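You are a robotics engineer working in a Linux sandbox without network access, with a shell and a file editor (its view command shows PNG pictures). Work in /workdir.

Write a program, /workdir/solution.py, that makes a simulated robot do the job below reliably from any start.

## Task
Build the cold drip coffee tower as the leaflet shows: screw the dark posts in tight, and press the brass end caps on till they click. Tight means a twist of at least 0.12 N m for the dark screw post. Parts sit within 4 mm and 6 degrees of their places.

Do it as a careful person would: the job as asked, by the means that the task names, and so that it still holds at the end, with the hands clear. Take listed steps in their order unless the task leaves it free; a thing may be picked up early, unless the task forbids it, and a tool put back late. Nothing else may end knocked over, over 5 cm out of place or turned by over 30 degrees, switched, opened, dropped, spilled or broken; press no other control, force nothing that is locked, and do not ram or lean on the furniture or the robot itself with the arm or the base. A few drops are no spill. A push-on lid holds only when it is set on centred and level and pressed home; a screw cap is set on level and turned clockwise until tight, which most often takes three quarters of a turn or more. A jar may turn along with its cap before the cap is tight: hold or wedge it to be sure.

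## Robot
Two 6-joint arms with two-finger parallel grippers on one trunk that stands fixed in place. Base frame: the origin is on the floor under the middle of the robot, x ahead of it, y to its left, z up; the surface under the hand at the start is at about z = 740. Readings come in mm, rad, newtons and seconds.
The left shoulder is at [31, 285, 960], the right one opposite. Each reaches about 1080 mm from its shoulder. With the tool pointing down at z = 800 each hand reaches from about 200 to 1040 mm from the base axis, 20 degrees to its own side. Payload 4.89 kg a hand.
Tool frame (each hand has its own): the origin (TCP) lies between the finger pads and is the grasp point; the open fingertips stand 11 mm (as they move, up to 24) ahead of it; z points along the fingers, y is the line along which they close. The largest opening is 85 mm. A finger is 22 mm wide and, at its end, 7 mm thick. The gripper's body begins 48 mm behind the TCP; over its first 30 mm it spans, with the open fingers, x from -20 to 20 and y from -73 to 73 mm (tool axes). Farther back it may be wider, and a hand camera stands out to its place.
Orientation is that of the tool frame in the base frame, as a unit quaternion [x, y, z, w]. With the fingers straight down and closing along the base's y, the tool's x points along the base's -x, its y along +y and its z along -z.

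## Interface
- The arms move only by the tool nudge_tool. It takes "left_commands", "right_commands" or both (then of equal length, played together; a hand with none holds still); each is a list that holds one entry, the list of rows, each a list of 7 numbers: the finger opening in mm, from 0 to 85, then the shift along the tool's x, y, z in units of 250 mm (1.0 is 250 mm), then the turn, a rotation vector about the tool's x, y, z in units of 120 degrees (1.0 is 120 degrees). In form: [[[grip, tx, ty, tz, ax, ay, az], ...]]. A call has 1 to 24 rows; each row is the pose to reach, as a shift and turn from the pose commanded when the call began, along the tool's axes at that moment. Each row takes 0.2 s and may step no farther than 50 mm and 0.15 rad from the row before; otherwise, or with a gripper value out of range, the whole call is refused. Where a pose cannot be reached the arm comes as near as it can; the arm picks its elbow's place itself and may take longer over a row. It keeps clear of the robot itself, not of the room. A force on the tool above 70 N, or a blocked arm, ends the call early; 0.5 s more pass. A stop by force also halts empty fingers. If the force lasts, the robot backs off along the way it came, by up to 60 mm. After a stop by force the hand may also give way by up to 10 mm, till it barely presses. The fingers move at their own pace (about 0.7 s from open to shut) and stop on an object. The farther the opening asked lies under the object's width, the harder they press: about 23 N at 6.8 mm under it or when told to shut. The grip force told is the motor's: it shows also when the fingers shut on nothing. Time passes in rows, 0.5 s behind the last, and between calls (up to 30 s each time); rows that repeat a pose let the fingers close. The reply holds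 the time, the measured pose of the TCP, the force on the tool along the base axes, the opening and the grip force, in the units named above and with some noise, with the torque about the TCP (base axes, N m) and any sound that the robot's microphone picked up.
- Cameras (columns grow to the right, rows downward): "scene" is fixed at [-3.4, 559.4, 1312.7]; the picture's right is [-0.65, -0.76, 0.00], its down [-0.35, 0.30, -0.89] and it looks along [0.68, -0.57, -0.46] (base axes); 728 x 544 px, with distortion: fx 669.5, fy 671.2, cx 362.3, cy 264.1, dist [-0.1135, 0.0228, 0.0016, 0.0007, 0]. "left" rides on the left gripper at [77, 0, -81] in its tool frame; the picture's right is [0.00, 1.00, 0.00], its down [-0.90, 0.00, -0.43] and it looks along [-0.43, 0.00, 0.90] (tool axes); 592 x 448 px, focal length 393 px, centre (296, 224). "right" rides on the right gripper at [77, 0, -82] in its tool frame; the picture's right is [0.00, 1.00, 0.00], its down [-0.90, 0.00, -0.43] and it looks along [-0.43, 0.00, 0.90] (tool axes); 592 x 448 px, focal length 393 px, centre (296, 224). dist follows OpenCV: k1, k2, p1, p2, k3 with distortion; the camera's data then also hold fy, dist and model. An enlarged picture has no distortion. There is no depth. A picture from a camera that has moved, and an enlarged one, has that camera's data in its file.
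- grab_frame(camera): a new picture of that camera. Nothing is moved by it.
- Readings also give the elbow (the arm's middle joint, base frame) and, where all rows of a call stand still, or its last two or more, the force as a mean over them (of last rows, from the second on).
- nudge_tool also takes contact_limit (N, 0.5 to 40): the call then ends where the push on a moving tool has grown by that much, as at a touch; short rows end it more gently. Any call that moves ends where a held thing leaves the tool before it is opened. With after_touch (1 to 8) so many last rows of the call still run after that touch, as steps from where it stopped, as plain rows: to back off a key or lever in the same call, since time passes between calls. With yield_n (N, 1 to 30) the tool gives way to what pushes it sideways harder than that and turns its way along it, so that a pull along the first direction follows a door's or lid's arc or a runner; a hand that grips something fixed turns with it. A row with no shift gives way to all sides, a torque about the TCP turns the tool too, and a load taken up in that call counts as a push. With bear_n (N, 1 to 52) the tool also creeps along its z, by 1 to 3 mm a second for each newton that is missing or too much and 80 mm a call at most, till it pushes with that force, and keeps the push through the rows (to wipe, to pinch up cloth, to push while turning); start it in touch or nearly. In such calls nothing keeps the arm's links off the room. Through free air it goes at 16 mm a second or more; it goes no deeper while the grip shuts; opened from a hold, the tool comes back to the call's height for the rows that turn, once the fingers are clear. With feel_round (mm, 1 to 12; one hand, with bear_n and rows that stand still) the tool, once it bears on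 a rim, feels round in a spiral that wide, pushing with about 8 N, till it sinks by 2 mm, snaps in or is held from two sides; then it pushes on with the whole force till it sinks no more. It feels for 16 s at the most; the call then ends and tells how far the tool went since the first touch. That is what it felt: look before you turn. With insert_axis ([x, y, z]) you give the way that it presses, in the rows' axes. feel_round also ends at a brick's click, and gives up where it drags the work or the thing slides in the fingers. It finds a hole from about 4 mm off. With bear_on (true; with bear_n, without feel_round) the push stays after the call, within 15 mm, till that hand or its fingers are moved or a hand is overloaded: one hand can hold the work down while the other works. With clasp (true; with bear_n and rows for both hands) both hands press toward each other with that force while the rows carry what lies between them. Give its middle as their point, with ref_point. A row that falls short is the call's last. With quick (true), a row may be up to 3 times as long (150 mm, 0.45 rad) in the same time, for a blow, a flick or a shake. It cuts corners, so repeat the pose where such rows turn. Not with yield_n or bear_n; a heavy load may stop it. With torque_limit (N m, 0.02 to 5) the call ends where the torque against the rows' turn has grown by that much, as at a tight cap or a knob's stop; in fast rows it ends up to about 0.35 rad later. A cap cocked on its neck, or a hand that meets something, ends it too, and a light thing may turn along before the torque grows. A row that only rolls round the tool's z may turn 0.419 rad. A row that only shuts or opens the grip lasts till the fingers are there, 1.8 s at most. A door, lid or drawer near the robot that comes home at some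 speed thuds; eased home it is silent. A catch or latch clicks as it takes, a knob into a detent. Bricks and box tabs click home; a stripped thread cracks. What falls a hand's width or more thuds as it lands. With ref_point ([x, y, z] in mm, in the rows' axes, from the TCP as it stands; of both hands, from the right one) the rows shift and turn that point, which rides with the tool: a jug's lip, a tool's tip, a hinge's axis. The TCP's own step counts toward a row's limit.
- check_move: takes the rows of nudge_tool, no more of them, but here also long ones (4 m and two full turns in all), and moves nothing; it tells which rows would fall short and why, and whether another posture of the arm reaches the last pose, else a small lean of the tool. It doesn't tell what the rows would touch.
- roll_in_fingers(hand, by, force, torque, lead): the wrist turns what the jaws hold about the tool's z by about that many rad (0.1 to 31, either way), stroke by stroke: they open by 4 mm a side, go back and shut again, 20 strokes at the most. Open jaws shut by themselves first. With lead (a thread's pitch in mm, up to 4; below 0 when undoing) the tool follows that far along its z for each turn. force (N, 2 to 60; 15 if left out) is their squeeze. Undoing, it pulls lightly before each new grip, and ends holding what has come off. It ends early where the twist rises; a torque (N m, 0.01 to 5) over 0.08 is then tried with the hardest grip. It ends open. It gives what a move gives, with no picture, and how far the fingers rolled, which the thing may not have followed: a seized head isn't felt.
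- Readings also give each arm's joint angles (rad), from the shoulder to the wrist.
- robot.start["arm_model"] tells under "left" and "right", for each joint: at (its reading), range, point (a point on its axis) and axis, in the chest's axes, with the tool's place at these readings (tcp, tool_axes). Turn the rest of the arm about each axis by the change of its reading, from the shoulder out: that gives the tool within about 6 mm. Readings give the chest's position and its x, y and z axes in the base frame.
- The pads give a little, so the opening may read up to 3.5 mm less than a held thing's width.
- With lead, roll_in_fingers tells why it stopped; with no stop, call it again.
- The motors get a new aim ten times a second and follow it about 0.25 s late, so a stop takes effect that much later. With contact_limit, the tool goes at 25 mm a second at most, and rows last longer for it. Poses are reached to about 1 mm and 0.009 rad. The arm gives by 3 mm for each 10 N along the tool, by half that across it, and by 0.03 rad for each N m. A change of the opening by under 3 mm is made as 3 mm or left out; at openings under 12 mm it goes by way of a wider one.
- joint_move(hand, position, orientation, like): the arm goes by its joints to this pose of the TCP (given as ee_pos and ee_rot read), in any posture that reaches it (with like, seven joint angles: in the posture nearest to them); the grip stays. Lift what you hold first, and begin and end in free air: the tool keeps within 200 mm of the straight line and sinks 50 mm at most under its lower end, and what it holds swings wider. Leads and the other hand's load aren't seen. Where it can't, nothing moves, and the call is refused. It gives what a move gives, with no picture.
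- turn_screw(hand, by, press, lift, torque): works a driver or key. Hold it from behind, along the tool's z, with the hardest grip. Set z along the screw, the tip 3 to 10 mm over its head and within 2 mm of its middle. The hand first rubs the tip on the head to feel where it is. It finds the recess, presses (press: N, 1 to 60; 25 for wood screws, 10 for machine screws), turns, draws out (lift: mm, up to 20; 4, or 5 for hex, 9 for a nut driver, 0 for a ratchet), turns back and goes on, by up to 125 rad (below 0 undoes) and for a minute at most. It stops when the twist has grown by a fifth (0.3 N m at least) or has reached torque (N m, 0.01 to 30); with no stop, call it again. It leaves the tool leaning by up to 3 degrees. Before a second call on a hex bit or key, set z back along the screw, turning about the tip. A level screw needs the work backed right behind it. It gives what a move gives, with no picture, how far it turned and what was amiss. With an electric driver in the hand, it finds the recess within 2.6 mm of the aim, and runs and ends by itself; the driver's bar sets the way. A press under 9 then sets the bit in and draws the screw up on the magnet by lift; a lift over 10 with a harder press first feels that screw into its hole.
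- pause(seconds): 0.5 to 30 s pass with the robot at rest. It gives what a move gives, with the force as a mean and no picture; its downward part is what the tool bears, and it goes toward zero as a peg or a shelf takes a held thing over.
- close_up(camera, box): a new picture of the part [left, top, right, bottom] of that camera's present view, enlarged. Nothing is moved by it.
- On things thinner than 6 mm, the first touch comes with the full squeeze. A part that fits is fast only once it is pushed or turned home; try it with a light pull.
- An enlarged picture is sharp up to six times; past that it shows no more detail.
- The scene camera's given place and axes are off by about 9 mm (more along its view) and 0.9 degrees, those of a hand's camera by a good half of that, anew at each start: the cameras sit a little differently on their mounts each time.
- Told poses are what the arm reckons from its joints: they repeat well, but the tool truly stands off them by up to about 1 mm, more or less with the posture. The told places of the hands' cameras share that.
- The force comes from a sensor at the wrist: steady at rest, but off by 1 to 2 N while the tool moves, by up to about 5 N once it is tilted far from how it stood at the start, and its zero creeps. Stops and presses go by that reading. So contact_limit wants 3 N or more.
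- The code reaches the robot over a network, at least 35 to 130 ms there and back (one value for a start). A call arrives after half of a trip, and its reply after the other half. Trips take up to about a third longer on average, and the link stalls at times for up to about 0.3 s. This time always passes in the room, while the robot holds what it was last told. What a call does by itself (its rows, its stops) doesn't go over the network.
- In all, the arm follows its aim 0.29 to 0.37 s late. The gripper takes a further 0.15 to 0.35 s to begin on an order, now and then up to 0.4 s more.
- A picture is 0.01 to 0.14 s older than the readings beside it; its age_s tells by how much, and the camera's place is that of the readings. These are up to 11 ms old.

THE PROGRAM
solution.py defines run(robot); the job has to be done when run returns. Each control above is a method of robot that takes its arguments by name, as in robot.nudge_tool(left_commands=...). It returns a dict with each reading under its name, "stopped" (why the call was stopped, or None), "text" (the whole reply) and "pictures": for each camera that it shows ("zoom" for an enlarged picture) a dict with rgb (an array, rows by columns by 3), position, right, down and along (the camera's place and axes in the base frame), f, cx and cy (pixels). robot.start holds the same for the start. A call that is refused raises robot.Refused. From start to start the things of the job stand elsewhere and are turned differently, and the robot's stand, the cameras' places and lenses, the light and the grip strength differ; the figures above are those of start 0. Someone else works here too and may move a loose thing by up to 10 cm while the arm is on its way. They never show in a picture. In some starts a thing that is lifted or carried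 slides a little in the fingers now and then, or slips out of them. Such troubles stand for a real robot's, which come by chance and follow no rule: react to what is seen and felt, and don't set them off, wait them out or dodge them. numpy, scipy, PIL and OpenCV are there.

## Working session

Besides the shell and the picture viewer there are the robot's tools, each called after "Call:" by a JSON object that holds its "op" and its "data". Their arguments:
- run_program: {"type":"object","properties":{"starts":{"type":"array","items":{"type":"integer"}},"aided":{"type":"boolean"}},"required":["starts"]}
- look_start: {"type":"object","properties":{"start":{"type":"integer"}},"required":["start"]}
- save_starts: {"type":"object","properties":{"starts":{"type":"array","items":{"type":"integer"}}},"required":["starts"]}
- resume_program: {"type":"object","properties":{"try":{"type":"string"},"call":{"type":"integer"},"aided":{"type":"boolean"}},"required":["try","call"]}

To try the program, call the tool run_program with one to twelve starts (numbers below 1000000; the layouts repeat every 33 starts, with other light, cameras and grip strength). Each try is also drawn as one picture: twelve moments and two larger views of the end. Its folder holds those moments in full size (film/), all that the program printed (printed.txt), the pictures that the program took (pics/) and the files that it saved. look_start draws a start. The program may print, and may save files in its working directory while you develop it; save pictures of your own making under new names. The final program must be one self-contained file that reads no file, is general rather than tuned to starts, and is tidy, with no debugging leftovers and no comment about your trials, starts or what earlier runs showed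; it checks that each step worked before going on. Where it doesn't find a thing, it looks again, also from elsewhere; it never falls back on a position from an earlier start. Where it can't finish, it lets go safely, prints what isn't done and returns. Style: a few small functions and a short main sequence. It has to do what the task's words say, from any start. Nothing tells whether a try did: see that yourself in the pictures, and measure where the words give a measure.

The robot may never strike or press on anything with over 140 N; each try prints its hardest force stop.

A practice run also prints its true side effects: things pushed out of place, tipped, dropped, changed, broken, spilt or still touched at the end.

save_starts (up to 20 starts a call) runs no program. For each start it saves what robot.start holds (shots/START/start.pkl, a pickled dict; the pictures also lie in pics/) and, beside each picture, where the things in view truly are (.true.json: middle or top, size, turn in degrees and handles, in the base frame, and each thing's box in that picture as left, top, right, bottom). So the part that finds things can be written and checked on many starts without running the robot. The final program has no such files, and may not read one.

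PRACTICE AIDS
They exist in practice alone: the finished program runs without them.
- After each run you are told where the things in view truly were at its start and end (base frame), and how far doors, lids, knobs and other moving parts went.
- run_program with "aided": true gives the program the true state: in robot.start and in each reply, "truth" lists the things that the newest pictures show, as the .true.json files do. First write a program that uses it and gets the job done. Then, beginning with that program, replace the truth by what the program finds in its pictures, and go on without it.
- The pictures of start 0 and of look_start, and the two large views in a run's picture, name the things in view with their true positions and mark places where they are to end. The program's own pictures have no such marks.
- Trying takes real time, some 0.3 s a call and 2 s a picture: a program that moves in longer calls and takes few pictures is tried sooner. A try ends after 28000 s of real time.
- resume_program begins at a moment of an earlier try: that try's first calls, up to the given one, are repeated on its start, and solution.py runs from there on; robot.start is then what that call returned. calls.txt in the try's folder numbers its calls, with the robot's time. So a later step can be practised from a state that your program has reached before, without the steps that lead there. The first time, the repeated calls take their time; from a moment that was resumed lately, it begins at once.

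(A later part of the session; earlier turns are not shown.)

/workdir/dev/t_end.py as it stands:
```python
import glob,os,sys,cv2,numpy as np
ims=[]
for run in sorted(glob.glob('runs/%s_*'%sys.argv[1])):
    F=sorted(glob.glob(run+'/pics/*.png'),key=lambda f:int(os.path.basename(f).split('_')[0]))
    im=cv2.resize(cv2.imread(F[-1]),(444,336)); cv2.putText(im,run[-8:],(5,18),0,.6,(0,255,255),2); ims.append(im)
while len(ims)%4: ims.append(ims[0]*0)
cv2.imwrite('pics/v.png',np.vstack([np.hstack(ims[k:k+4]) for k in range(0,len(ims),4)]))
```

View /workdir/pics/v.png

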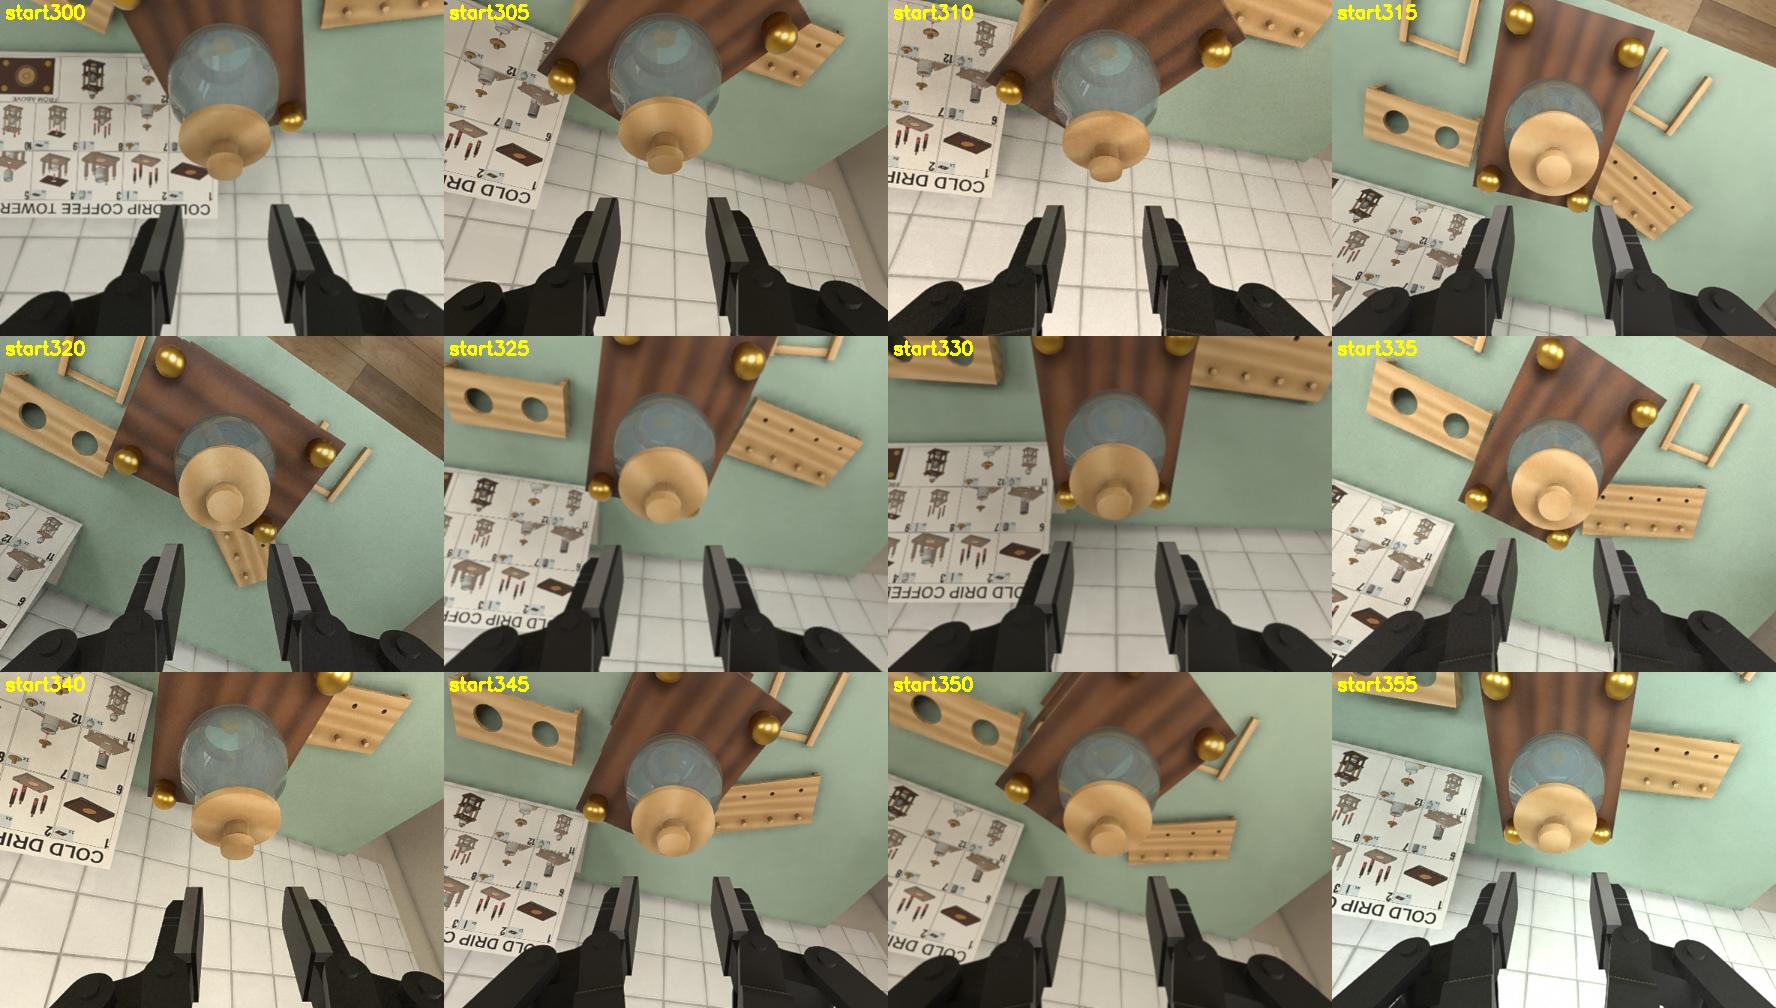

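Call:
{"op": "run_program", "data": {"starts": [360,365,370,375,380,385,390,395,400,405,410,415]}}

```text
start 360: the program ran to its end; ended at 2201 s after 773 calls; force stops 0; side effects: none; picture: runs/036_start360/film.png
truly, at the start (base frame, mm): drip tower base middle [691.0, -167.0, 750.0], turned 178.0 degrees; pale long post middle [873.0, 208.0, 838.0], turned -96.0 degrees; pale long post middle [867.0, 152.0, 838.0], turned -96.0 degrees; pale long post middle [861.0, 96.0, 838.0], turned -96.0 degrees; pale long post middle [856.0, 41.0, 838.0], turned -96.0 degrees; tower plate middle [650.0, 37.0, 759.0], turned -91.0 degrees; tower plate middle [647.0, -387.0, 759.0], turned -65.0 degrees; coffee carafe middle [890.0, -624.0, 778.0], turned -161.0 degrees; glass funnel middle [924.0, -511.0, 783.0], turned 81.0 degrees; coffee basket middle [707.0, -568.0, 775.0], turned -32.0 degrees; drip screen middle [925.0, -361.0, 751.0], turned 0.0 degrees; water globe middle [948.0, -208.0, 803.0], turned -171.0 degrees; globe lid middle [642.0, -705.0, 757.0], turned 10.0 degrees; dark screw post middle [813.0, 214.0, 821.0], turned -96.0 degrees; brass end cap middle [578.0, 203.0, 752.0], turned -71.0 degrees; dark screw post middle [807.0, 158.0, 821.0], turned -96.0 degrees
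truly, at the end (base frame, mm): drip tower base middle [694.0, -172.0, 750.0], turned 171.0 degrees; pale long post middle [629.0, -117.0, 954.0], turned -128.0 degrees; pale long post middle [617.0, -205.0, 954.0], turned -128.0 degrees; pale long post middle [759.0, -228.0, 954.0], turned -113.0 degrees; pale long post middle [772.0, -138.0, 954.0], turned -98.0 degrees; tower plate middle [694.0, -172.0, 1015.0], turned -8.0 degrees; tower plate middle [694.0, -172.0, 870.0], turned -9.0 degrees; coffee carafe middle [694.0, -171.0, 794.0], turned -78.0 degrees; glass funnel middle [694.0, -172.0, 888.0], turned 103.0 degrees; coffee basket middle [695.0, -172.0, 914.0], turned 8.0 degrees; drip screen middle [695.0, -172.0, 951.0], turned 6.0 degrees; water globe middle [693.0, -172.0, 1043.0], turned -166.0 degrees; globe lid middle [694.0, -173.0, 1116.0], turned 62.0 degrees; dark screw post middle [616.0, -206.0, 821.0], turned -125.0 degrees; brass end cap middle [772.0, -138.0, 1033.0], turned -90.0 degrees; dark screw post middle [630.0, -117.0, 821.0], turned -125.0 degrees
Trouble: the fingers met something on their way to the basket.
The tower is built.

start 365: the program ran to its end; ended at 2135 s after 798 calls; force stops 0; side effects: none; picture: runs/036_start365/film.png
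truly, at the start (base frame, mm): drip tower base middle [767.0, -46.0, 750.0], turned -109.0 degrees; pale long post middle [806.0, 283.0, 838.0], turned -89.0 degrees; pale long post middle [807.0, 227.0, 838.0], turned -89.0 degrees; pale long post middle [808.0, 171.0, 838.0], turned -89.0 degrees; pale long post middle [808.0, 115.0, 838.0], turned -89.0 degrees; tower plate middle [581.0, 163.0, 759.0], turned -87.0 degrees; tower plate middle [577.0, -286.0, 759.0], turned -79.0 degrees; coffee carafe middle [888.0, -341.0, 778.0], turned -113.0 degrees; glass funnel middle [800.0, -533.0, 783.0], turned 65.0 degrees; coffee basket middle [545.0, -589.0, 775.0], turned -108.0 degrees; drip screen middle [617.0, -5.0, 751.0], turned -4.0 degrees; water globe middle [690.0, -527.0, 803.0], turned 137.0 degrees; globe lid middle [572.0, -467.0, 757.0], turned 176.0 degrees; dark screw post middle [746.0, 283.0, 821.0], turned -89.0 degrees; brass end cap middle [542.0, 321.0, 752.0], turned -69.0 degrees; dark screw post middle [747.0, 227.0, 821.0], turned -89.0 degrees
truly, at the end (base frame, mm): drip tower base middle [765.0, -43.0, 750.0], turned -112.0 degrees; pale long post middle [834.0, 7.0, 954.0], turned -96.0 degrees; pale long post middle [696.0, -93.0, 954.0], turned -112.0 degrees; pale long post middle [751.0, 40.0, 954.0], turned -97.0 degrees; pale long post middle [780.0, -127.0, 954.0], turned -97.0 degrees; tower plate middle [766.0, -43.0, 870.0], turned -112.0 degrees; tower plate middle [765.0, -43.0, 1015.0], turned -112.0 degrees; coffee carafe middle [766.0, -44.0, 794.0], turned -105.0 degrees; glass funnel middle [767.0, -43.0, 888.0], turned 11.0 degrees; coffee basket middle [766.0, -43.0, 914.0], turned -54.0 degrees; drip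 screen middle [766.0, -44.0, 951.0], turned -11.0 degrees; water globe middle [764.0, -43.0, 1043.0], turned 175.0 degrees; globe lid middle [765.0, -43.0, 1116.0], turned -145.0 degrees; dark screw post middle [697.0, -93.0, 821.0], turned -110.0 degrees; brass end cap middle [780.0, -127.0, 1033.0], turned -106.0 degrees; dark screw post middle [751.0, 40.0, 821.0], turned -79.0 degrees
Trouble: the fingers did not close on the part.
The tower is built.

start 370: the program ran to its end; ended at 1968 s after 704 calls; force stops 0; side effects: none; picture: runs/036_start370/film.png
truly, at the start (base frame, mm): drip tower base middle [658.0, -96.0, 750.0], turned -22.0 degrees; pale long post middle [849.0, 227.0, 838.0], turned -92.0 degrees; pale long post middle [847.0, 171.0, 838.0], turned -92.0 degrees; pale long post middle [845.0, 115.0, 838.0], turned -92.0 degrees; pale long post middle [842.0, 59.0, 838.0], turned -92.0 degrees; tower plate middle [631.0, 123.0, 759.0], turned -103.0 degrees; tower plate middle [668.0, -324.0, 759.0], turned -89.0 degrees; coffee carafe middle [653.0, -538.0, 778.0], turned -102.0 degrees; glass funnel middle [913.0, -288.0, 783.0], turned -2.0 degrees; coffee basket middle [760.0, -506.0, 775.0], turned -12.0 degrees; drip screen middle [755.0, -584.0, 751.0], turned -75.0 degrees; water globe middle [947.0, -115.0, 803.0], turned 95.0 degrees; globe lid middle [876.0, -485.0, 757.0], turned -170.0 degrees; dark screw post middle [789.0, 229.0, 821.0], turned -92.0 degrees; brass end cap middle [730.0, 305.0, 752.0], turned -98.0 degrees; dark screw post middle [787.0, 173.0, 821.0], turned -92.0 degrees
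truly, at the end (base frame, mm): drip tower base middle [658.0, -103.0, 750.0], turned -30.0 degrees; pale long post middle [743.0, -100.0, 954.0], turned -121.0 degrees; pale long post middle [698.0, -178.0, 954.0], turned -104.0 degrees; pale long post middle [619.0, -27.0, 954.0], turned -105.0 degrees; pale long post middle [573.0, -105.0, 954.0], turned -106.0 degrees; tower plate middle [659.0, -102.0, 1015.0], turned -30.0 degrees; tower plate middle [658.0, -102.0, 870.0], turned -30.0 degrees; coffee carafe middle [658.0, -102.0, 794.0], turned -83.0 degrees; glass funnel middle [658.0, -103.0, 888.0], turned 13.0 degrees; coffee basket middle [658.0, -102.0, 914.0], turned 17.0 degrees; drip screen middle [657.0, -103.0, 951.0], turned -30.0 degrees; water globe middle [658.0, -102.0, 1043.0], turned 95.0 degrees; globe lid middle [659.0, -103.0, 1116.0], turned -140.0 degrees; dark screw post middle [573.0, -105.0, 821.0], turned -132.0 degrees; brass end cap middle [743.0, -100.0, 1033.0], turned -133.0 degrees; dark screw post middle [619.0, -27.0, 821.0], turned -120.0 degrees
The tower is built.

start 375: the program ran to its end; ended at 2053 s after 709 calls; force stops 0; side effects: none; picture: runs/036_start375/film.png
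truly, at the start (base frame, mm): drip tower base middle [655.0, -73.0, 750.0], turned -174.0 degrees; pale long post middle [895.0, 255.0, 838.0], turned -76.0 degrees; pale long post middle [908.0, 201.0, 838.0], turned -76.0 degrees; pale long post middle [922.0, 146.0, 838.0], turned -76.0 degrees; pale long post middle [935.0, 92.0, 838.0], turned -76.0 degrees; tower plate middle [637.0, 180.0, 759.0], turned -90.0 degrees; tower plate middle [619.0, -297.0, 759.0], turned -84.0 degrees; coffee carafe middle [911.0, -236.0, 778.0], turned -14.0 degrees; glass funnel middle [824.0, -72.0, 783.0], turned 135.0 degrees; coffee basket middle [876.0, -397.0, 775.0], turned -141.0 degrees; drip screen middle [889.0, -319.0, 751.0], turned -17.0 degrees; water globe middle [775.0, -325.0, 811.0], turned -92.0 degrees; globe lid middle [708.0, -471.0, 757.0], turned 40.0 degrees; dark screw post middle [837.0, 241.0, 821.0], turned -76.0 degrees; brass end cap middle [610.0, 334.0, 752.0], turned -56.0 degrees; dark screw post middle [850.0, 186.0, 821.0], turned -76.0 degrees
truly, at the end (base frame, mm): drip tower base middle [653.0, -70.0, 750.0], turned -180.0 degrees; pale long post middle [725.0, -114.0, 954.0], turned -105.0 degrees; pale long post middle [725.0, -25.0, 954.0], turned -89.0 degrees; pale long post middle [581.0, -115.0, 954.0], turned -105.0 degrees; pale long post middle [580.0, -26.0, 954.0], turned -89.0 degrees; tower plate middle [653.0, -70.0, 870.0], turned -179.0 degrees; tower plate middle [653.0, -70.0, 1015.0], turned 0.0 degrees; coffee carafe middle [653.0, -70.0, 794.0], turned -14.0 degrees; glass funnel middle [653.0, -70.0, 888.0], turned 136.0 degrees; coffee basket middle [653.0, -69.0, 914.0], turned -110.0 degrees; drip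 screen middle [652.0, -70.0, 951.0], turned -2.0 degrees; water globe middle [653.0, -70.0, 1043.0], turned -75.0 degrees; globe lid middle [652.0, -70.0, 1116.0], turned 69.0 degrees; dark screw post middle [725.0, -114.0, 821.0], turned -26.0 degrees; brass end cap middle [725.0, -25.0, 1033.0], turned -85.0 degrees; dark screw post middle [724.0, -24.0, 821.0], turned -55.0 degrees
The tower is built.

start 380: the program ran to its end; ended at 1985 s after 726 calls; force stops 0; side effects: none; picture: runs/036_start380/film.png
truly, at the start (base frame, mm): drip tower base middle [776.0, 13.0, 750.0], turned -22.0 degrees; pale long post middle [901.0, 336.0, 838.0], turned -87.0 degrees; pale long post middle [904.0, 281.0, 838.0], turned -87.0 degrees; pale long post middle [907.0, 225.0, 838.0], turned -87.0 degrees; pale long post middle [910.0, 169.0, 838.0], turned -87.0 degrees; tower plate middle [690.0, 220.0, 759.0], turned -90.0 degrees; tower plate middle [676.0, -253.0, 759.0], turned -101.0 degrees; coffee carafe middle [964.0, -383.0, 778.0], turned -31.0 degrees; glass funnel middle [984.0, -282.0, 783.0], turned -178.0 degrees; coffee basket middle [819.0, -471.0, 775.0], turned 117.0 degrees; drip screen middle [981.0, -206.0, 751.0], turned 73.0 degrees; water globe middle [846.0, -252.0, 811.0], turned -101.0 degrees; globe lid middle [700.0, -459.0, 757.0], turned 129.0 degrees; dark screw post middle [841.0, 333.0, 821.0], turned -87.0 degrees; brass end cap middle [645.0, 354.0, 752.0], turned -65.0 degrees; dark screw post middle [844.0, 277.0, 821.0], turned -87.0 degrees
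truly, at the end (base frame, mm): drip tower base middle [777.0, 12.0, 750.0], turned -22.0 degrees; pale long post middle [861.0, 27.0, 954.0], turned -112.0 degrees; pale long post middle [827.0, -56.0, 954.0], turned -112.0 degrees; pale long post middle [728.0, 82.0, 954.0], turned -97.0 degrees; pale long post middle [693.0, -1.0, 954.0], turned -98.0 degrees; tower plate middle [777.0, 12.0, 870.0], turned -22.0 degrees; tower plate middle [777.0, 13.0, 1015.0], turned -23.0 degrees; coffee carafe middle [777.0, 12.0, 794.0], turned -68.0 degrees; glass funnel middle [778.0, 12.0, 888.0], turned -155.0 degrees; coffee basket middle [778.0, 12.0, 914.0], turned 154.0 degrees; drip screen middle [777.0, 12.0, 951.0], turned 111.0 degrees; water globe middle [776.0, 13.0, 1043.0], turned -82.0 degrees; globe lid middle [776.0, 12.0, 1116.0], turned 166.0 degrees; dark screw post middle [693.0, -2.0, 821.0], turned -110.0 degrees; brass end cap middle [860.0, 27.0, 1033.0], turned -87.0 degrees; dark screw post middle [728.0, 81.0, 821.0], turned -93.0 degrees
The tower is built.

start 385: the program ran to its end; ended at 2459 s after 930 calls; force stops 0; side effects: none; picture: runs/036_start385/film.png
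truly, at the start (base frame, mm): drip tower base middle [883.0, -9.0, 750.0], turned -90.0 degrees; pale long post middle [846.0, 320.0, 838.0], turned -88.0 degrees; pale long post middle [848.0, 264.0, 838.0], turned -88.0 degrees; pale long post middle [850.0, 208.0, 838.0], turned -88.0 degrees; pale long post middle [852.0, 152.0, 838.0], turned -88.0 degrees; tower plate middle [652.0, 223.0, 759.0], turned -92.0 degrees; tower plate middle [627.0, -247.0, 759.0], turned -86.0 degrees; coffee carafe middle [652.0, -415.0, 778.0], turned 166.0 degrees; glass funnel middle [929.0, -309.0, 783.0], turned 152.0 degrees; coffee basket middle [925.0, -163.0, 775.0], turned 119.0 degrees; drip screen middle [573.0, -415.0, 751.0], turned 4.0 degrees; water globe middle [670.0, 26.0, 803.0], turned 65.0 degrees; globe lid middle [672.0, -561.0, 757.0], turned -20.0 degrees; dark screw post middle [786.0, 317.0, 821.0], turned -88.0 degrees; brass end cap middle [744.0, 387.0, 752.0], turned -60.0 degrees; dark screw post middle [788.0, 261.0, 821.0], turned -88.0 degrees
truly, at the end (base frame, mm): drip tower base middle [883.0, -5.0, 750.0], turned -95.0 degrees; pale long post middle [935.0, 62.0, 954.0], turned -80.0 degrees; pale long post middle [831.0, -72.0, 954.0], turned -111.0 degrees; pale long post middle [845.0, 71.0, 954.0], turned -96.0 degrees; pale long post middle [921.0, -81.0, 954.0], turned -93.0 degrees; tower plate middle [883.0, -4.0, 870.0], turned -95.0 degrees; tower plate middle [883.0, -5.0, 1015.0], turned -96.0 degrees; coffee carafe middle [883.0, -5.0, 794.0], turned -170.0 degrees; glass funnel middle [883.0, -4.0, 888.0], turned 177.0 degrees; coffee basket middle [883.0, -4.0, 914.0], turned 129.0 degrees; drip screen middle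 [883.0, -4.0, 951.0], turned 47.0 degrees; water globe middle [883.0, -5.0, 1043.0], turned 59.0 degrees; globe lid middle [884.0, -5.0, 1116.0], turned 14.0 degrees; dark screw post middle [845.0, 71.0, 821.0], turned -22.0 degrees; brass end cap middle [845.0, 71.0, 1033.0], turned -65.0 degrees; dark screw post middle [832.0, -72.0, 821.0], turned -111.0 degrees
Trouble: the part slipped out of the fingers.
Trouble: the part slipped out of the fingers.
The tower is built.

start 390: the program ran to its end; ended at 2289 s after 810 calls; force stops 0; side effects: none; picture: runs/036_start390/film.png
truly, at the start (base frame, mm): drip tower base middle [668.0, -98.0, 750.0], turned 105.0 degrees; pale long post middle [874.0, 182.0, 838.0], turned -59.0 degrees; pale long post middle [902.0, 134.0, 838.0], turned -59.0 degrees; pale long post middle [931.0, 86.0, 838.0], turned -59.0 degrees; pale long post middle [959.0, 37.0, 838.0], turned -59.0 degrees; tower plate middle [640.0, 120.0, 759.0], turned -90.0 degrees; tower plate middle [663.0, -379.0, 759.0], turned -98.0 degrees; coffee carafe middle [835.0, -594.0, 778.0], turned 4.0 degrees; glass funnel middle [877.0, -129.0, 783.0], turned 137.0 degrees; coffee basket middle [934.0, -326.0, 775.0], turned 114.0 degrees; drip screen middle [903.0, -467.0, 751.0], turned 107.0 degrees; water globe middle [821.0, -340.0, 811.0], turned -94.0 degrees; globe lid middle [797.0, -486.0, 757.0], turned -139.0 degrees; dark screw post middle [822.0, 151.0, 821.0], turned -59.0 degrees; brass end cap middle [566.0, 272.0, 752.0], turned -82.0 degrees; dark screw post middle [850.0, 103.0, 821.0], turned -59.0 degrees
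truly, at the end (base frame, mm): drip tower base middle [666.0, -95.0, 750.0], turned 102.0 degrees; pale long post middle [725.0, -156.0, 954.0], turned -92.0 degrees; pale long post middle [695.0, -15.0, 954.0], turned -77.0 degrees; pale long post middle [638.0, -175.0, 954.0], turned -78.0 degrees; pale long post middle [607.0, -35.0, 954.0], turned -76.0 degrees; tower plate middle [666.0, -95.0, 870.0], turned -77.0 degrees; tower plate middle [667.0, -95.0, 1015.0], turned -78.0 degrees; coffee carafe middle [667.0, -95.0, 794.0], turned 46.0 degrees; glass funnel middle [666.0, -95.0, 888.0], turned 149.0 degrees; coffee basket middle [666.0, -95.0, 914.0], turned 124.0 degrees; drip screen middle [666.0, -96.0, 951.0], turned 134.0 degrees; water globe middle [667.0, -96.0, 1043.0], turned -77.0 degrees; globe lid middle [667.0, -96.0, 1116.0], turned -111.0 degrees; dark screw post middle [726.0, -156.0, 821.0], turned -33.0 degrees; brass end cap middle [725.0, -155.0, 1033.0], turned -119.0 degrees; dark screw post middle [695.0, -15.0, 821.0], turned -45.0 degrees
Trouble: the pale post does not go into its place.
The tower is built.

start 395: the program ran to its end; ended at 2214 s after 788 calls; force stops 0; side effects: none; picture: runs/036_start395/film.png
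truly, at the start (base frame, mm): drip tower base middle [771.0, -110.0, 750.0], turned 7.0 degrees; pale long post middle [912.0, 223.0, 838.0], turned -107.0 degrees; pale long post middle [896.0, 169.0, 838.0], turned -107.0 degrees; pale long post middle [880.0, 116.0, 838.0], turned -107.0 degrees; pale long post middle [863.0, 62.0, 838.0], turned -107.0 degrees; tower plate middle [629.0, 125.0, 759.0], turned -94.0 degrees; tower plate middle [629.0, -356.0, 759.0], turned -101.0 degrees; coffee carafe middle [782.0, -649.0, 778.0], turned -120.0 degrees; glass funnel middle [920.0, -249.0, 783.0], turned -41.0 degrees; coffee basket middle [917.0, -342.0, 775.0], turned -153.0 degrees; drip screen middle [711.0, -549.0, 751.0], turned -154.0 degrees; water globe middle [812.0, -363.0, 811.0], turned -76.0 degrees; globe lid middle [911.0, -505.0, 757.0], turned -94.0 degrees; dark screw post middle [855.0, 240.0, 821.0], turned -107.0 degrees; brass end cap middle [732.0, 269.0, 752.0], turned -64.0 degrees; dark screw post middle [839.0, 187.0, 821.0], turned -107.0 degrees
truly, at the end (base frame, mm): drip tower base middle [774.0, -109.0, 750.0], turned 4.0 degrees; pale long post middle [699.0, -70.0, 954.0], turned -130.0 degrees; pale long post middle [706.0, -159.0, 954.0], turned -153.0 degrees; pale long post middle [842.0, -58.0, 954.0], turned -131.0 degrees; pale long post middle [849.0, -149.0, 954.0], turned -115.0 degrees; tower plate middle [775.0, -109.0, 870.0], turned -175.0 degrees; tower plate middle [774.0, -109.0, 1015.0], turned -176.0 degrees; coffee carafe middle [775.0, -109.0, 794.0], turned -29.0 degrees; glass funnel middle [774.0, -109.0, 888.0], turned -37.0 degrees; coffee basket middle [773.0, -109.0, 914.0], turned -135.0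 degrees; water globe middle [773.0, -110.0, 1043.0], turned -56.0 degrees; globe lid middle [774.0, -110.0, 1116.0], turned -60.0 degrees; dark screw post middle [699.0, -70.0, 821.0], turned -128.0 degrees; brass end cap middle [842.0, -58.0, 1033.0], turned -93.0 degrees; dark screw post middle [706.0, -160.0, 821.0], turned -114.0 degrees; brass end cap middle [699.0, -70.0, 1033.0], turned 90.0 degrees
Trouble: the part slipped out of the fingers.
The tower is built.

start 400: the program ran to its end; ended at 2104 s after 781 calls; force stops 0; side effects: none; picture: runs/036_start400/film.png
truly, at the start (base frame, mm): drip tower base middle [569.0, -48.0, 750.0], turned 116.0 degrees; pale long post middle [817.0, 188.0, 838.0], turned -91.0 degrees; pale long post middle [815.0, 132.0, 838.0], turned -91.0 degrees; pale long post middle [814.0, 76.0, 838.0], turned -91.0 degrees; pale long post middle [812.0, 20.0, 838.0], turned -91.0 degrees; tower plate middle [522.0, 182.0, 759.0], turned -92.0 degrees; tower plate middle [540.0, -270.0, 759.0], turned -90.0 degrees; coffee carafe middle [650.0, -509.0, 778.0], turned -135.0 degrees; glass funnel middle [816.0, -182.0, 783.0], turned 14.0 degrees; coffee basket middle [641.0, -222.0, 775.0], turned 179.0 degrees; drip screen middle [517.0, -400.0, 751.0], turned 12.0 degrees; water globe middle [836.0, -344.0, 803.0], turned 164.0 degrees; globe lid middle [542.0, -489.0, 757.0], turned 146.0 degrees; dark screw post middle [757.0, 189.0, 821.0], turned -91.0 degrees; brass end cap middle [624.0, 200.0, 752.0], turned -126.0 degrees; dark screw post middle [755.0, 133.0, 821.0], turned -91.0 degrees
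truly, at the end (base frame, mm): drip tower base middle [569.0, -46.0, 750.0], turned 116.0 degrees; pale long post middle [578.0, 39.0, 954.0], turned -109.0 degrees; pale long post middle [559.0, -130.0, 954.0], turned -124.0 degrees; pale long post middle [640.0, -91.0, 954.0], turned -109.0 degrees; pale long post middle [497.0, 0.0, 954.0], turned -109.0 degrees; tower plate middle [568.0, -46.0, 1015.0], turned -64.0 degrees; tower plate middle [568.0, -45.0, 870.0], turned -64.0 degrees; coffee carafe middle [569.0, -44.0, 794.0], turned -95.0 degrees; glass funnel middle [569.0, -45.0, 888.0], turned 25.0 degrees; coffee basket middle [568.0, -45.0, 914.0], turned -156.0 degrees; drip screen middle [569.0, -45.0, 951.0], turned 52.0 degrees; water globe middle [568.0, -46.0, 1043.0], turned -170.0 degrees; globe lid middle [569.0, -46.0, 1116.0], turned -173.0 degrees; dark screw post middle [497.0, 0.0, 821.0], turned -107.0 degrees; brass end cap middle [559.0, -130.0, 1033.0], turned -157.0 degrees; dark screw post middle [559.0, -130.0, 821.0], turned -90.0 degrees
Trouble: the fingers did not close on the part.
The tower is built.

start 405: the program ran to its end; ended at 2667 s after 1044 calls; force stops 0; side effects: none; picture: runs/036_start405/film.png
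truly, at the start (base frame, mm): drip tower base middle [907.0, 61.0, 750.0], turned 13.0 degrees; pale long post middle [865.0, 365.0, 838.0], turned -105.0 degrees; pale long post middle [850.0, 312.0, 838.0], turned -105.0 degrees; pale long post middle [835.0, 258.0, 838.0], turned -105.0 degrees; pale long post middle [820.0, 204.0, 838.0], turned -105.0 degrees; tower plate middle [590.0, 230.0, 759.0], turned -83.0 degrees; tower plate middle [592.0, -125.0, 759.0], turned -102.0 degrees; coffee carafe middle [815.0, -451.0, 778.0], turned 67.0 degrees; glass funnel middle [736.0, 15.0, 783.0], turned -78.0 degrees; coffee basket middle [654.0, -298.0, 775.0], turned -13.0 degrees; drip screen middle [794.0, -331.0, 751.0], turned 147.0 degrees; water globe middle [897.0, -242.0, 803.0], turned 84.0 degrees; globe lid middle [582.0, -465.0, 757.0], turned -162.0 degrees; dark screw post middle [807.0, 381.0, 821.0], turned -105.0 degrees; brass end cap middle [602.0, 408.0, 752.0], turned -89.0 degrees; dark screw post middle [792.0, 327.0, 821.0], turned -105.0 degrees
truly, at the end (base frame, mm): drip tower base middle [908.0, 62.0, 750.0], turned 5.0 degrees; pale long post middle [831.0, 100.0, 954.0], turned -130.0 degrees; pale long post middle [840.0, 11.0, 954.0], turned -144.0 degrees; pale long post middle [983.0, 24.0, 954.0], turned -145.0 degrees; tower plate middle [908.0, 62.0, 870.0], turned -175.0 degrees; tower plate middle [907.0, 62.0, 1015.0], turned 6.0 degrees; coffee carafe middle [909.0, 63.0, 794.0], turned 130.0 degrees; glass funnel middle [909.0, 63.0, 888.0], turned -72.0 degrees; coffee basket middle [909.0, 63.0, 914.0], turned 22.0 degrees; water globe middle [908.0, 62.0, 1043.0], turned 104.0 degrees; globe lid middle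 [909.0, 62.0, 1116.0], turned -128.0 degrees; dark screw post middle [832.0, 100.0, 821.0], turned -19.0 degrees; brass end cap middle [831.0, 100.0, 1033.0], turned -115.0 degrees; dark screw post middle [840.0, 10.0, 821.0], turned -115.0 degrees; brass end cap middle [840.0, 11.0, 1033.0], turned -26.0 degrees; dark screw post middle [975.0, 114.0, 821.0], turned -115.0 degrees
Trouble: the dark post is not seen in its place.
The tower is built.

start 410: the program ran to its end; ended at 2001 s after 703 calls; force stops 0; side effects: none; picture: runs/036_start410/film.png
truly, at the start (base frame, mm): drip tower base middle [739.0, -168.0, 750.0], turned -160.0 degrees; pale long post middle [860.0, 201.0, 838.0], turned -86.0 degrees; pale long post middle [864.0, 145.0, 838.0], turned -86.0 degrees; pale long post middle [867.0, 90.0, 838.0], turned -86.0 degrees; pale long post middle [871.0, 34.0, 838.0], turned -86.0 degrees; tower plate middle [650.0, 58.0, 759.0], turned -96.0 degrees; tower plate middle [622.0, -378.0, 759.0], turned -87.0 degrees; coffee carafe middle [925.0, -572.0, 778.0], turned 63.0 degrees; glass funnel middle [882.0, -292.0, 770.0], turned 27.0 degrees; coffee basket middle [941.0, -477.0, 775.0], turned 108.0 degrees; drip screen middle [692.0, -602.0, 751.0], turned -58.0 degrees; water globe middle [802.0, -469.0, 811.0], turned -73.0 degrees; globe lid middle [607.0, -526.0, 757.0], turned 98.0 degrees; dark screw post middle [800.0, 197.0, 821.0], turned -86.0 degrees; brass end cap middle [631.0, 266.0, 752.0], turned -79.0 degrees; dark screw post middle [804.0, 141.0, 821.0], turned -86.0 degrees
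truly, at the end (base frame, mm): drip tower base middle [740.0, -167.0, 750.0], turned -162.0 degrees; pale long post middle [685.0, -232.0, 954.0], turned -117.0 degrees; pale long post middle [657.0, -147.0, 954.0], turned -118.0 degrees; pale long post middle [794.0, -102.0, 954.0], turned -102.0 degrees; pale long post middle [822.0, -188.0, 954.0], turned -102.0 degrees; tower plate middle [740.0, -168.0, 870.0], turned -162.0 degrees; tower plate middle [740.0, -167.0, 1015.0], turned 18.0 degrees; coffee carafe middle [740.0, -168.0, 794.0], turned 66.0 degrees; glass funnel middle [740.0, -168.0, 888.0], turned 93.0 degrees; coffee basket middle [740.0, -168.0, 914.0], turned 126.0 degrees; drip screen middle [740.0, -168.0, 951.0], turned -24.0 degrees; water globe middle [740.0, -167.0, 1043.0], turned -42.0 degrees; globe lid middle [740.0, -167.0, 1116.0], turned 131.0 degrees; dark screw post middle [657.0, -147.0, 821.0], turned -117.0 degrees; brass end cap middle [794.0, -102.0, 1033.0], turned -109.0 degrees; dark screw post middle [685.0, -233.0, 821.0], turned -87.0 degrees
The tower is built.

start 415: the program ran to its end; ended at 1987 s after 759 calls; force stops 0; side effects: none; picture: runs/036_start415/film.png
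truly, at the start (base frame, mm): drip tower base middle [837.0, -52.0, 750.0], turned 6.0 degrees; pale long post middle [873.0, 285.0, 838.0], turned -81.0 degrees; pale long post middle [882.0, 229.0, 838.0], turned -81.0 degrees; pale long post middle [890.0, 174.0, 838.0], turned -81.0 degrees; pale long post middle [899.0, 119.0, 838.0], turned -81.0 degrees; tower plate middle [682.0, 141.0, 759.0], turned -87.0 degrees; tower plate middle [721.0, -270.0, 759.0], turned -78.0 degrees; coffee carafe middle [864.0, -428.0, 778.0], turned -84.0 degrees; glass funnel middle [667.0, -84.0, 783.0], turned 161.0 degrees; coffee basket middle [711.0, -438.0, 775.0], turned -161.0 degrees; drip screen middle [901.0, -517.0, 751.0], turned 14.0 degrees; water globe middle [985.0, -322.0, 803.0], turned -177.0 degrees; globe lid middle [586.0, -475.0, 757.0], turned -107.0 degrees; dark screw post middle [813.0, 275.0, 821.0], turned -81.0 degrees; brass end cap middle [723.0, 315.0, 752.0], turned 27.0 degrees; dark screw post middle [822.0, 220.0, 821.0], turned -81.0 degrees
truly, at the end (base frame, mm): drip tower base middle [834.0, -53.0, 750.0], turned 7.0 degrees; pale long post middle [900.0, 0.0, 954.0], turned -99.0 degrees; pale long post middle [769.0, -107.0, 954.0], turned -98.0 degrees; pale long post middle [757.0, -17.0, 954.0], turned -98.0 degrees; pale long post middle [911.0, -89.0, 954.0], turned -98.0 degrees; tower plate middle [834.0, -53.0, 1015.0], turned -173.0 degrees; tower plate middle [834.0, -53.0, 870.0], turned 7.0 degrees; coffee carafe middle [834.0, -52.0, 794.0], turned -17.0 degrees; glass funnel middle [835.0, -53.0, 888.0], turned 153.0 degrees; coffee basket middle [835.0, -53.0, 914.0], turned -139.0 degrees; drip screen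 middle [834.0, -53.0, 951.0], turned 37.0 degrees; water globe middle [833.0, -52.0, 1043.0], turned -155.0 degrees; globe lid middle [834.0, -53.0, 1116.0], turned -69.0 degrees; dark screw post middle [757.0, -17.0, 821.0], turned -94.0 degrees; brass end cap middle [911.0, -89.0, 1033.0], turned 5.0 degrees; dark screw post middle [769.0, -106.0, 821.0], turned -94.0 degrees
The tower is built.
```

```bash
cd /workdir && cmp solution.py /tmp/final_035.py && echo same && python dev/t_end.py 036 && ls -la pics/v.png && wc -l solution.py
```

```text
same
-rw-r--r-- 1 agent agent 2704256 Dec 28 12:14 pics/v.png
1987 solution.py
```

View /workdir/pics/v.png

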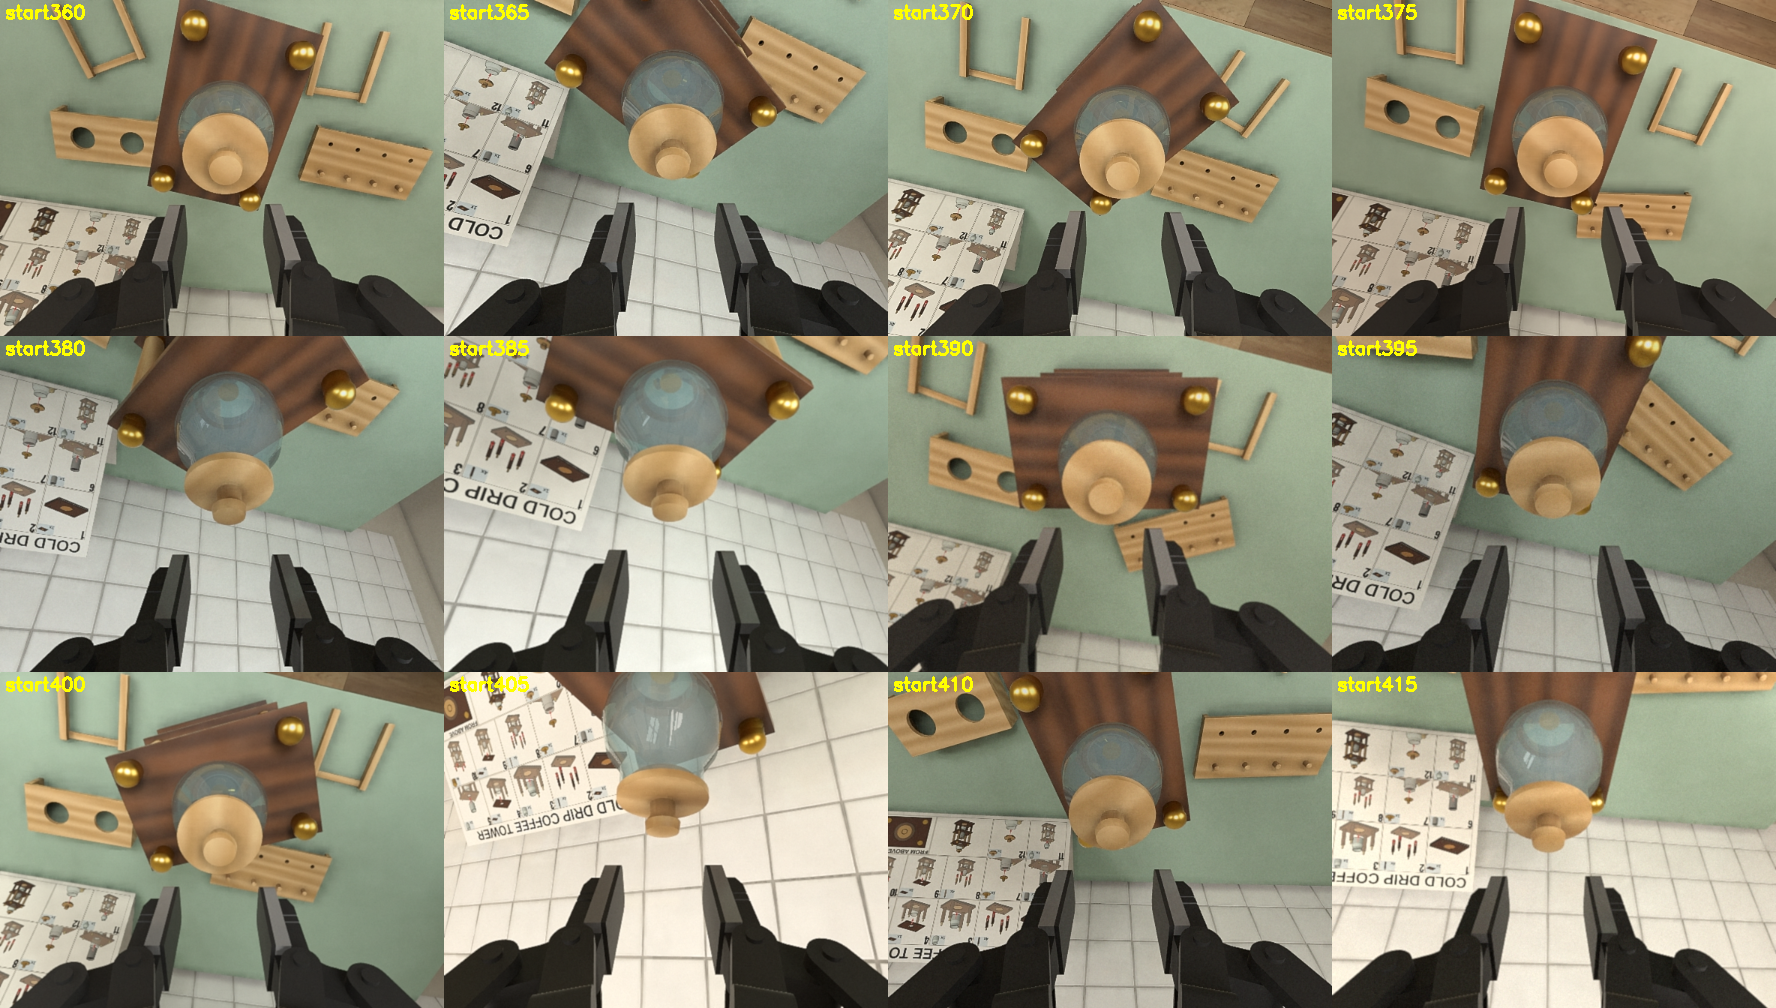

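```bash
cd /workdir && cat dev/t_end.py; ls; ls -d */ | head -50
```

```text
import glob,os,sys,cv2,numpy as np
ims=[]
for run in sorted(glob.glob('runs/%s_*'%sys.argv[1])):
    F=sorted(glob.glob(run+'/pics/*.png'),key=lambda f:int(os.path.basename(f).split('_')[0]))
    im=cv2.resize(cv2.imread(F[-1]),(444,336)); cv2.putText(im,run[-8:],(5,18),0,.6,(0,255,255),2); ims.append(im)
while len(ims)%4: ims.append(ims[0]*0)
cv2.imwrite('pics/v.png',np.vstack([np.hstack(ims[k:k+4]) for k in range(0,len(ims),4)]))
__pycache__
dev
ed.py
lg.sh
mk.sh
mont.py
pics
runs
shots
sl.sh
solution.py
start0
tl.sh
truth.py
worlds
__pycache__/
dev/
pics/
runs/
shots/
start0/
worlds/
```

```bash
cd /workdir && for s in 395 405; do d=$(ls -d runs/036_*$s); echo $d; ls $d; ls $d/film; ls $d/pics | grep png | tail -30 | tr '\n' ' '; echo; cat $d/printed.txt | tail -40; done
```

```text
runs/036_start395
calls.txt
film
film.png
pics
printed.txt
solution.py
00_0s.png
01_51s.png
02_143s.png
03_211s.png
04_339s.png
05_522s.png
06_801s.png
07_1049s.png
08_1297s.png
09_1519s.png
10_1877s.png
11_2214s.png
690_right.png 694_right.png 700_right.png 708_right.png 713_right.png 718_right.png 724_right.png 734_right.png 737_left.png 741_left.png 745_left.png 751_left.png 760_left.png 764_left.png 768_left.png 774_left.png 783_left.png 788_left.png 792_left.png 796_left.png 805_left.png 808_right.png 812_right.png 816_right.png 822_right.png 830_right.png 835_right.png 839_right.png 846_right.png 852_right.png 
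Trouble: the part slipped out of the fingers.
The tower is built.
runs/036_start405
calls.txt
film
film.png
pics
printed.txt
solution.py
00_0s.png
01_50s.png
02_161s.png
03_257s.png
04_397s.png
05_613s.png
06_940s.png
07_1162s.png
08_1437s.png
09_1775s.png
10_2186s.png
11_2667s.png
838_right.png 846_right.png 849_left.png 853_left.png 857_left.png 862_left.png 869_left.png 874_left.png 878_left.png 883_left.png 889_left.png 893_left.png 898_left.png 904_left.png 913_left.png 918_left.png 922_left.png 926_left.png 934_left.png 940_left.png 945_left.png 950_left.png 956_left.png 960_left.png 965_left.png 971_left.png 981_left.png 987_left.png 991_left.png 998_left.png 
Trouble: the dark post is not seen in its place.
The tower is built.
```

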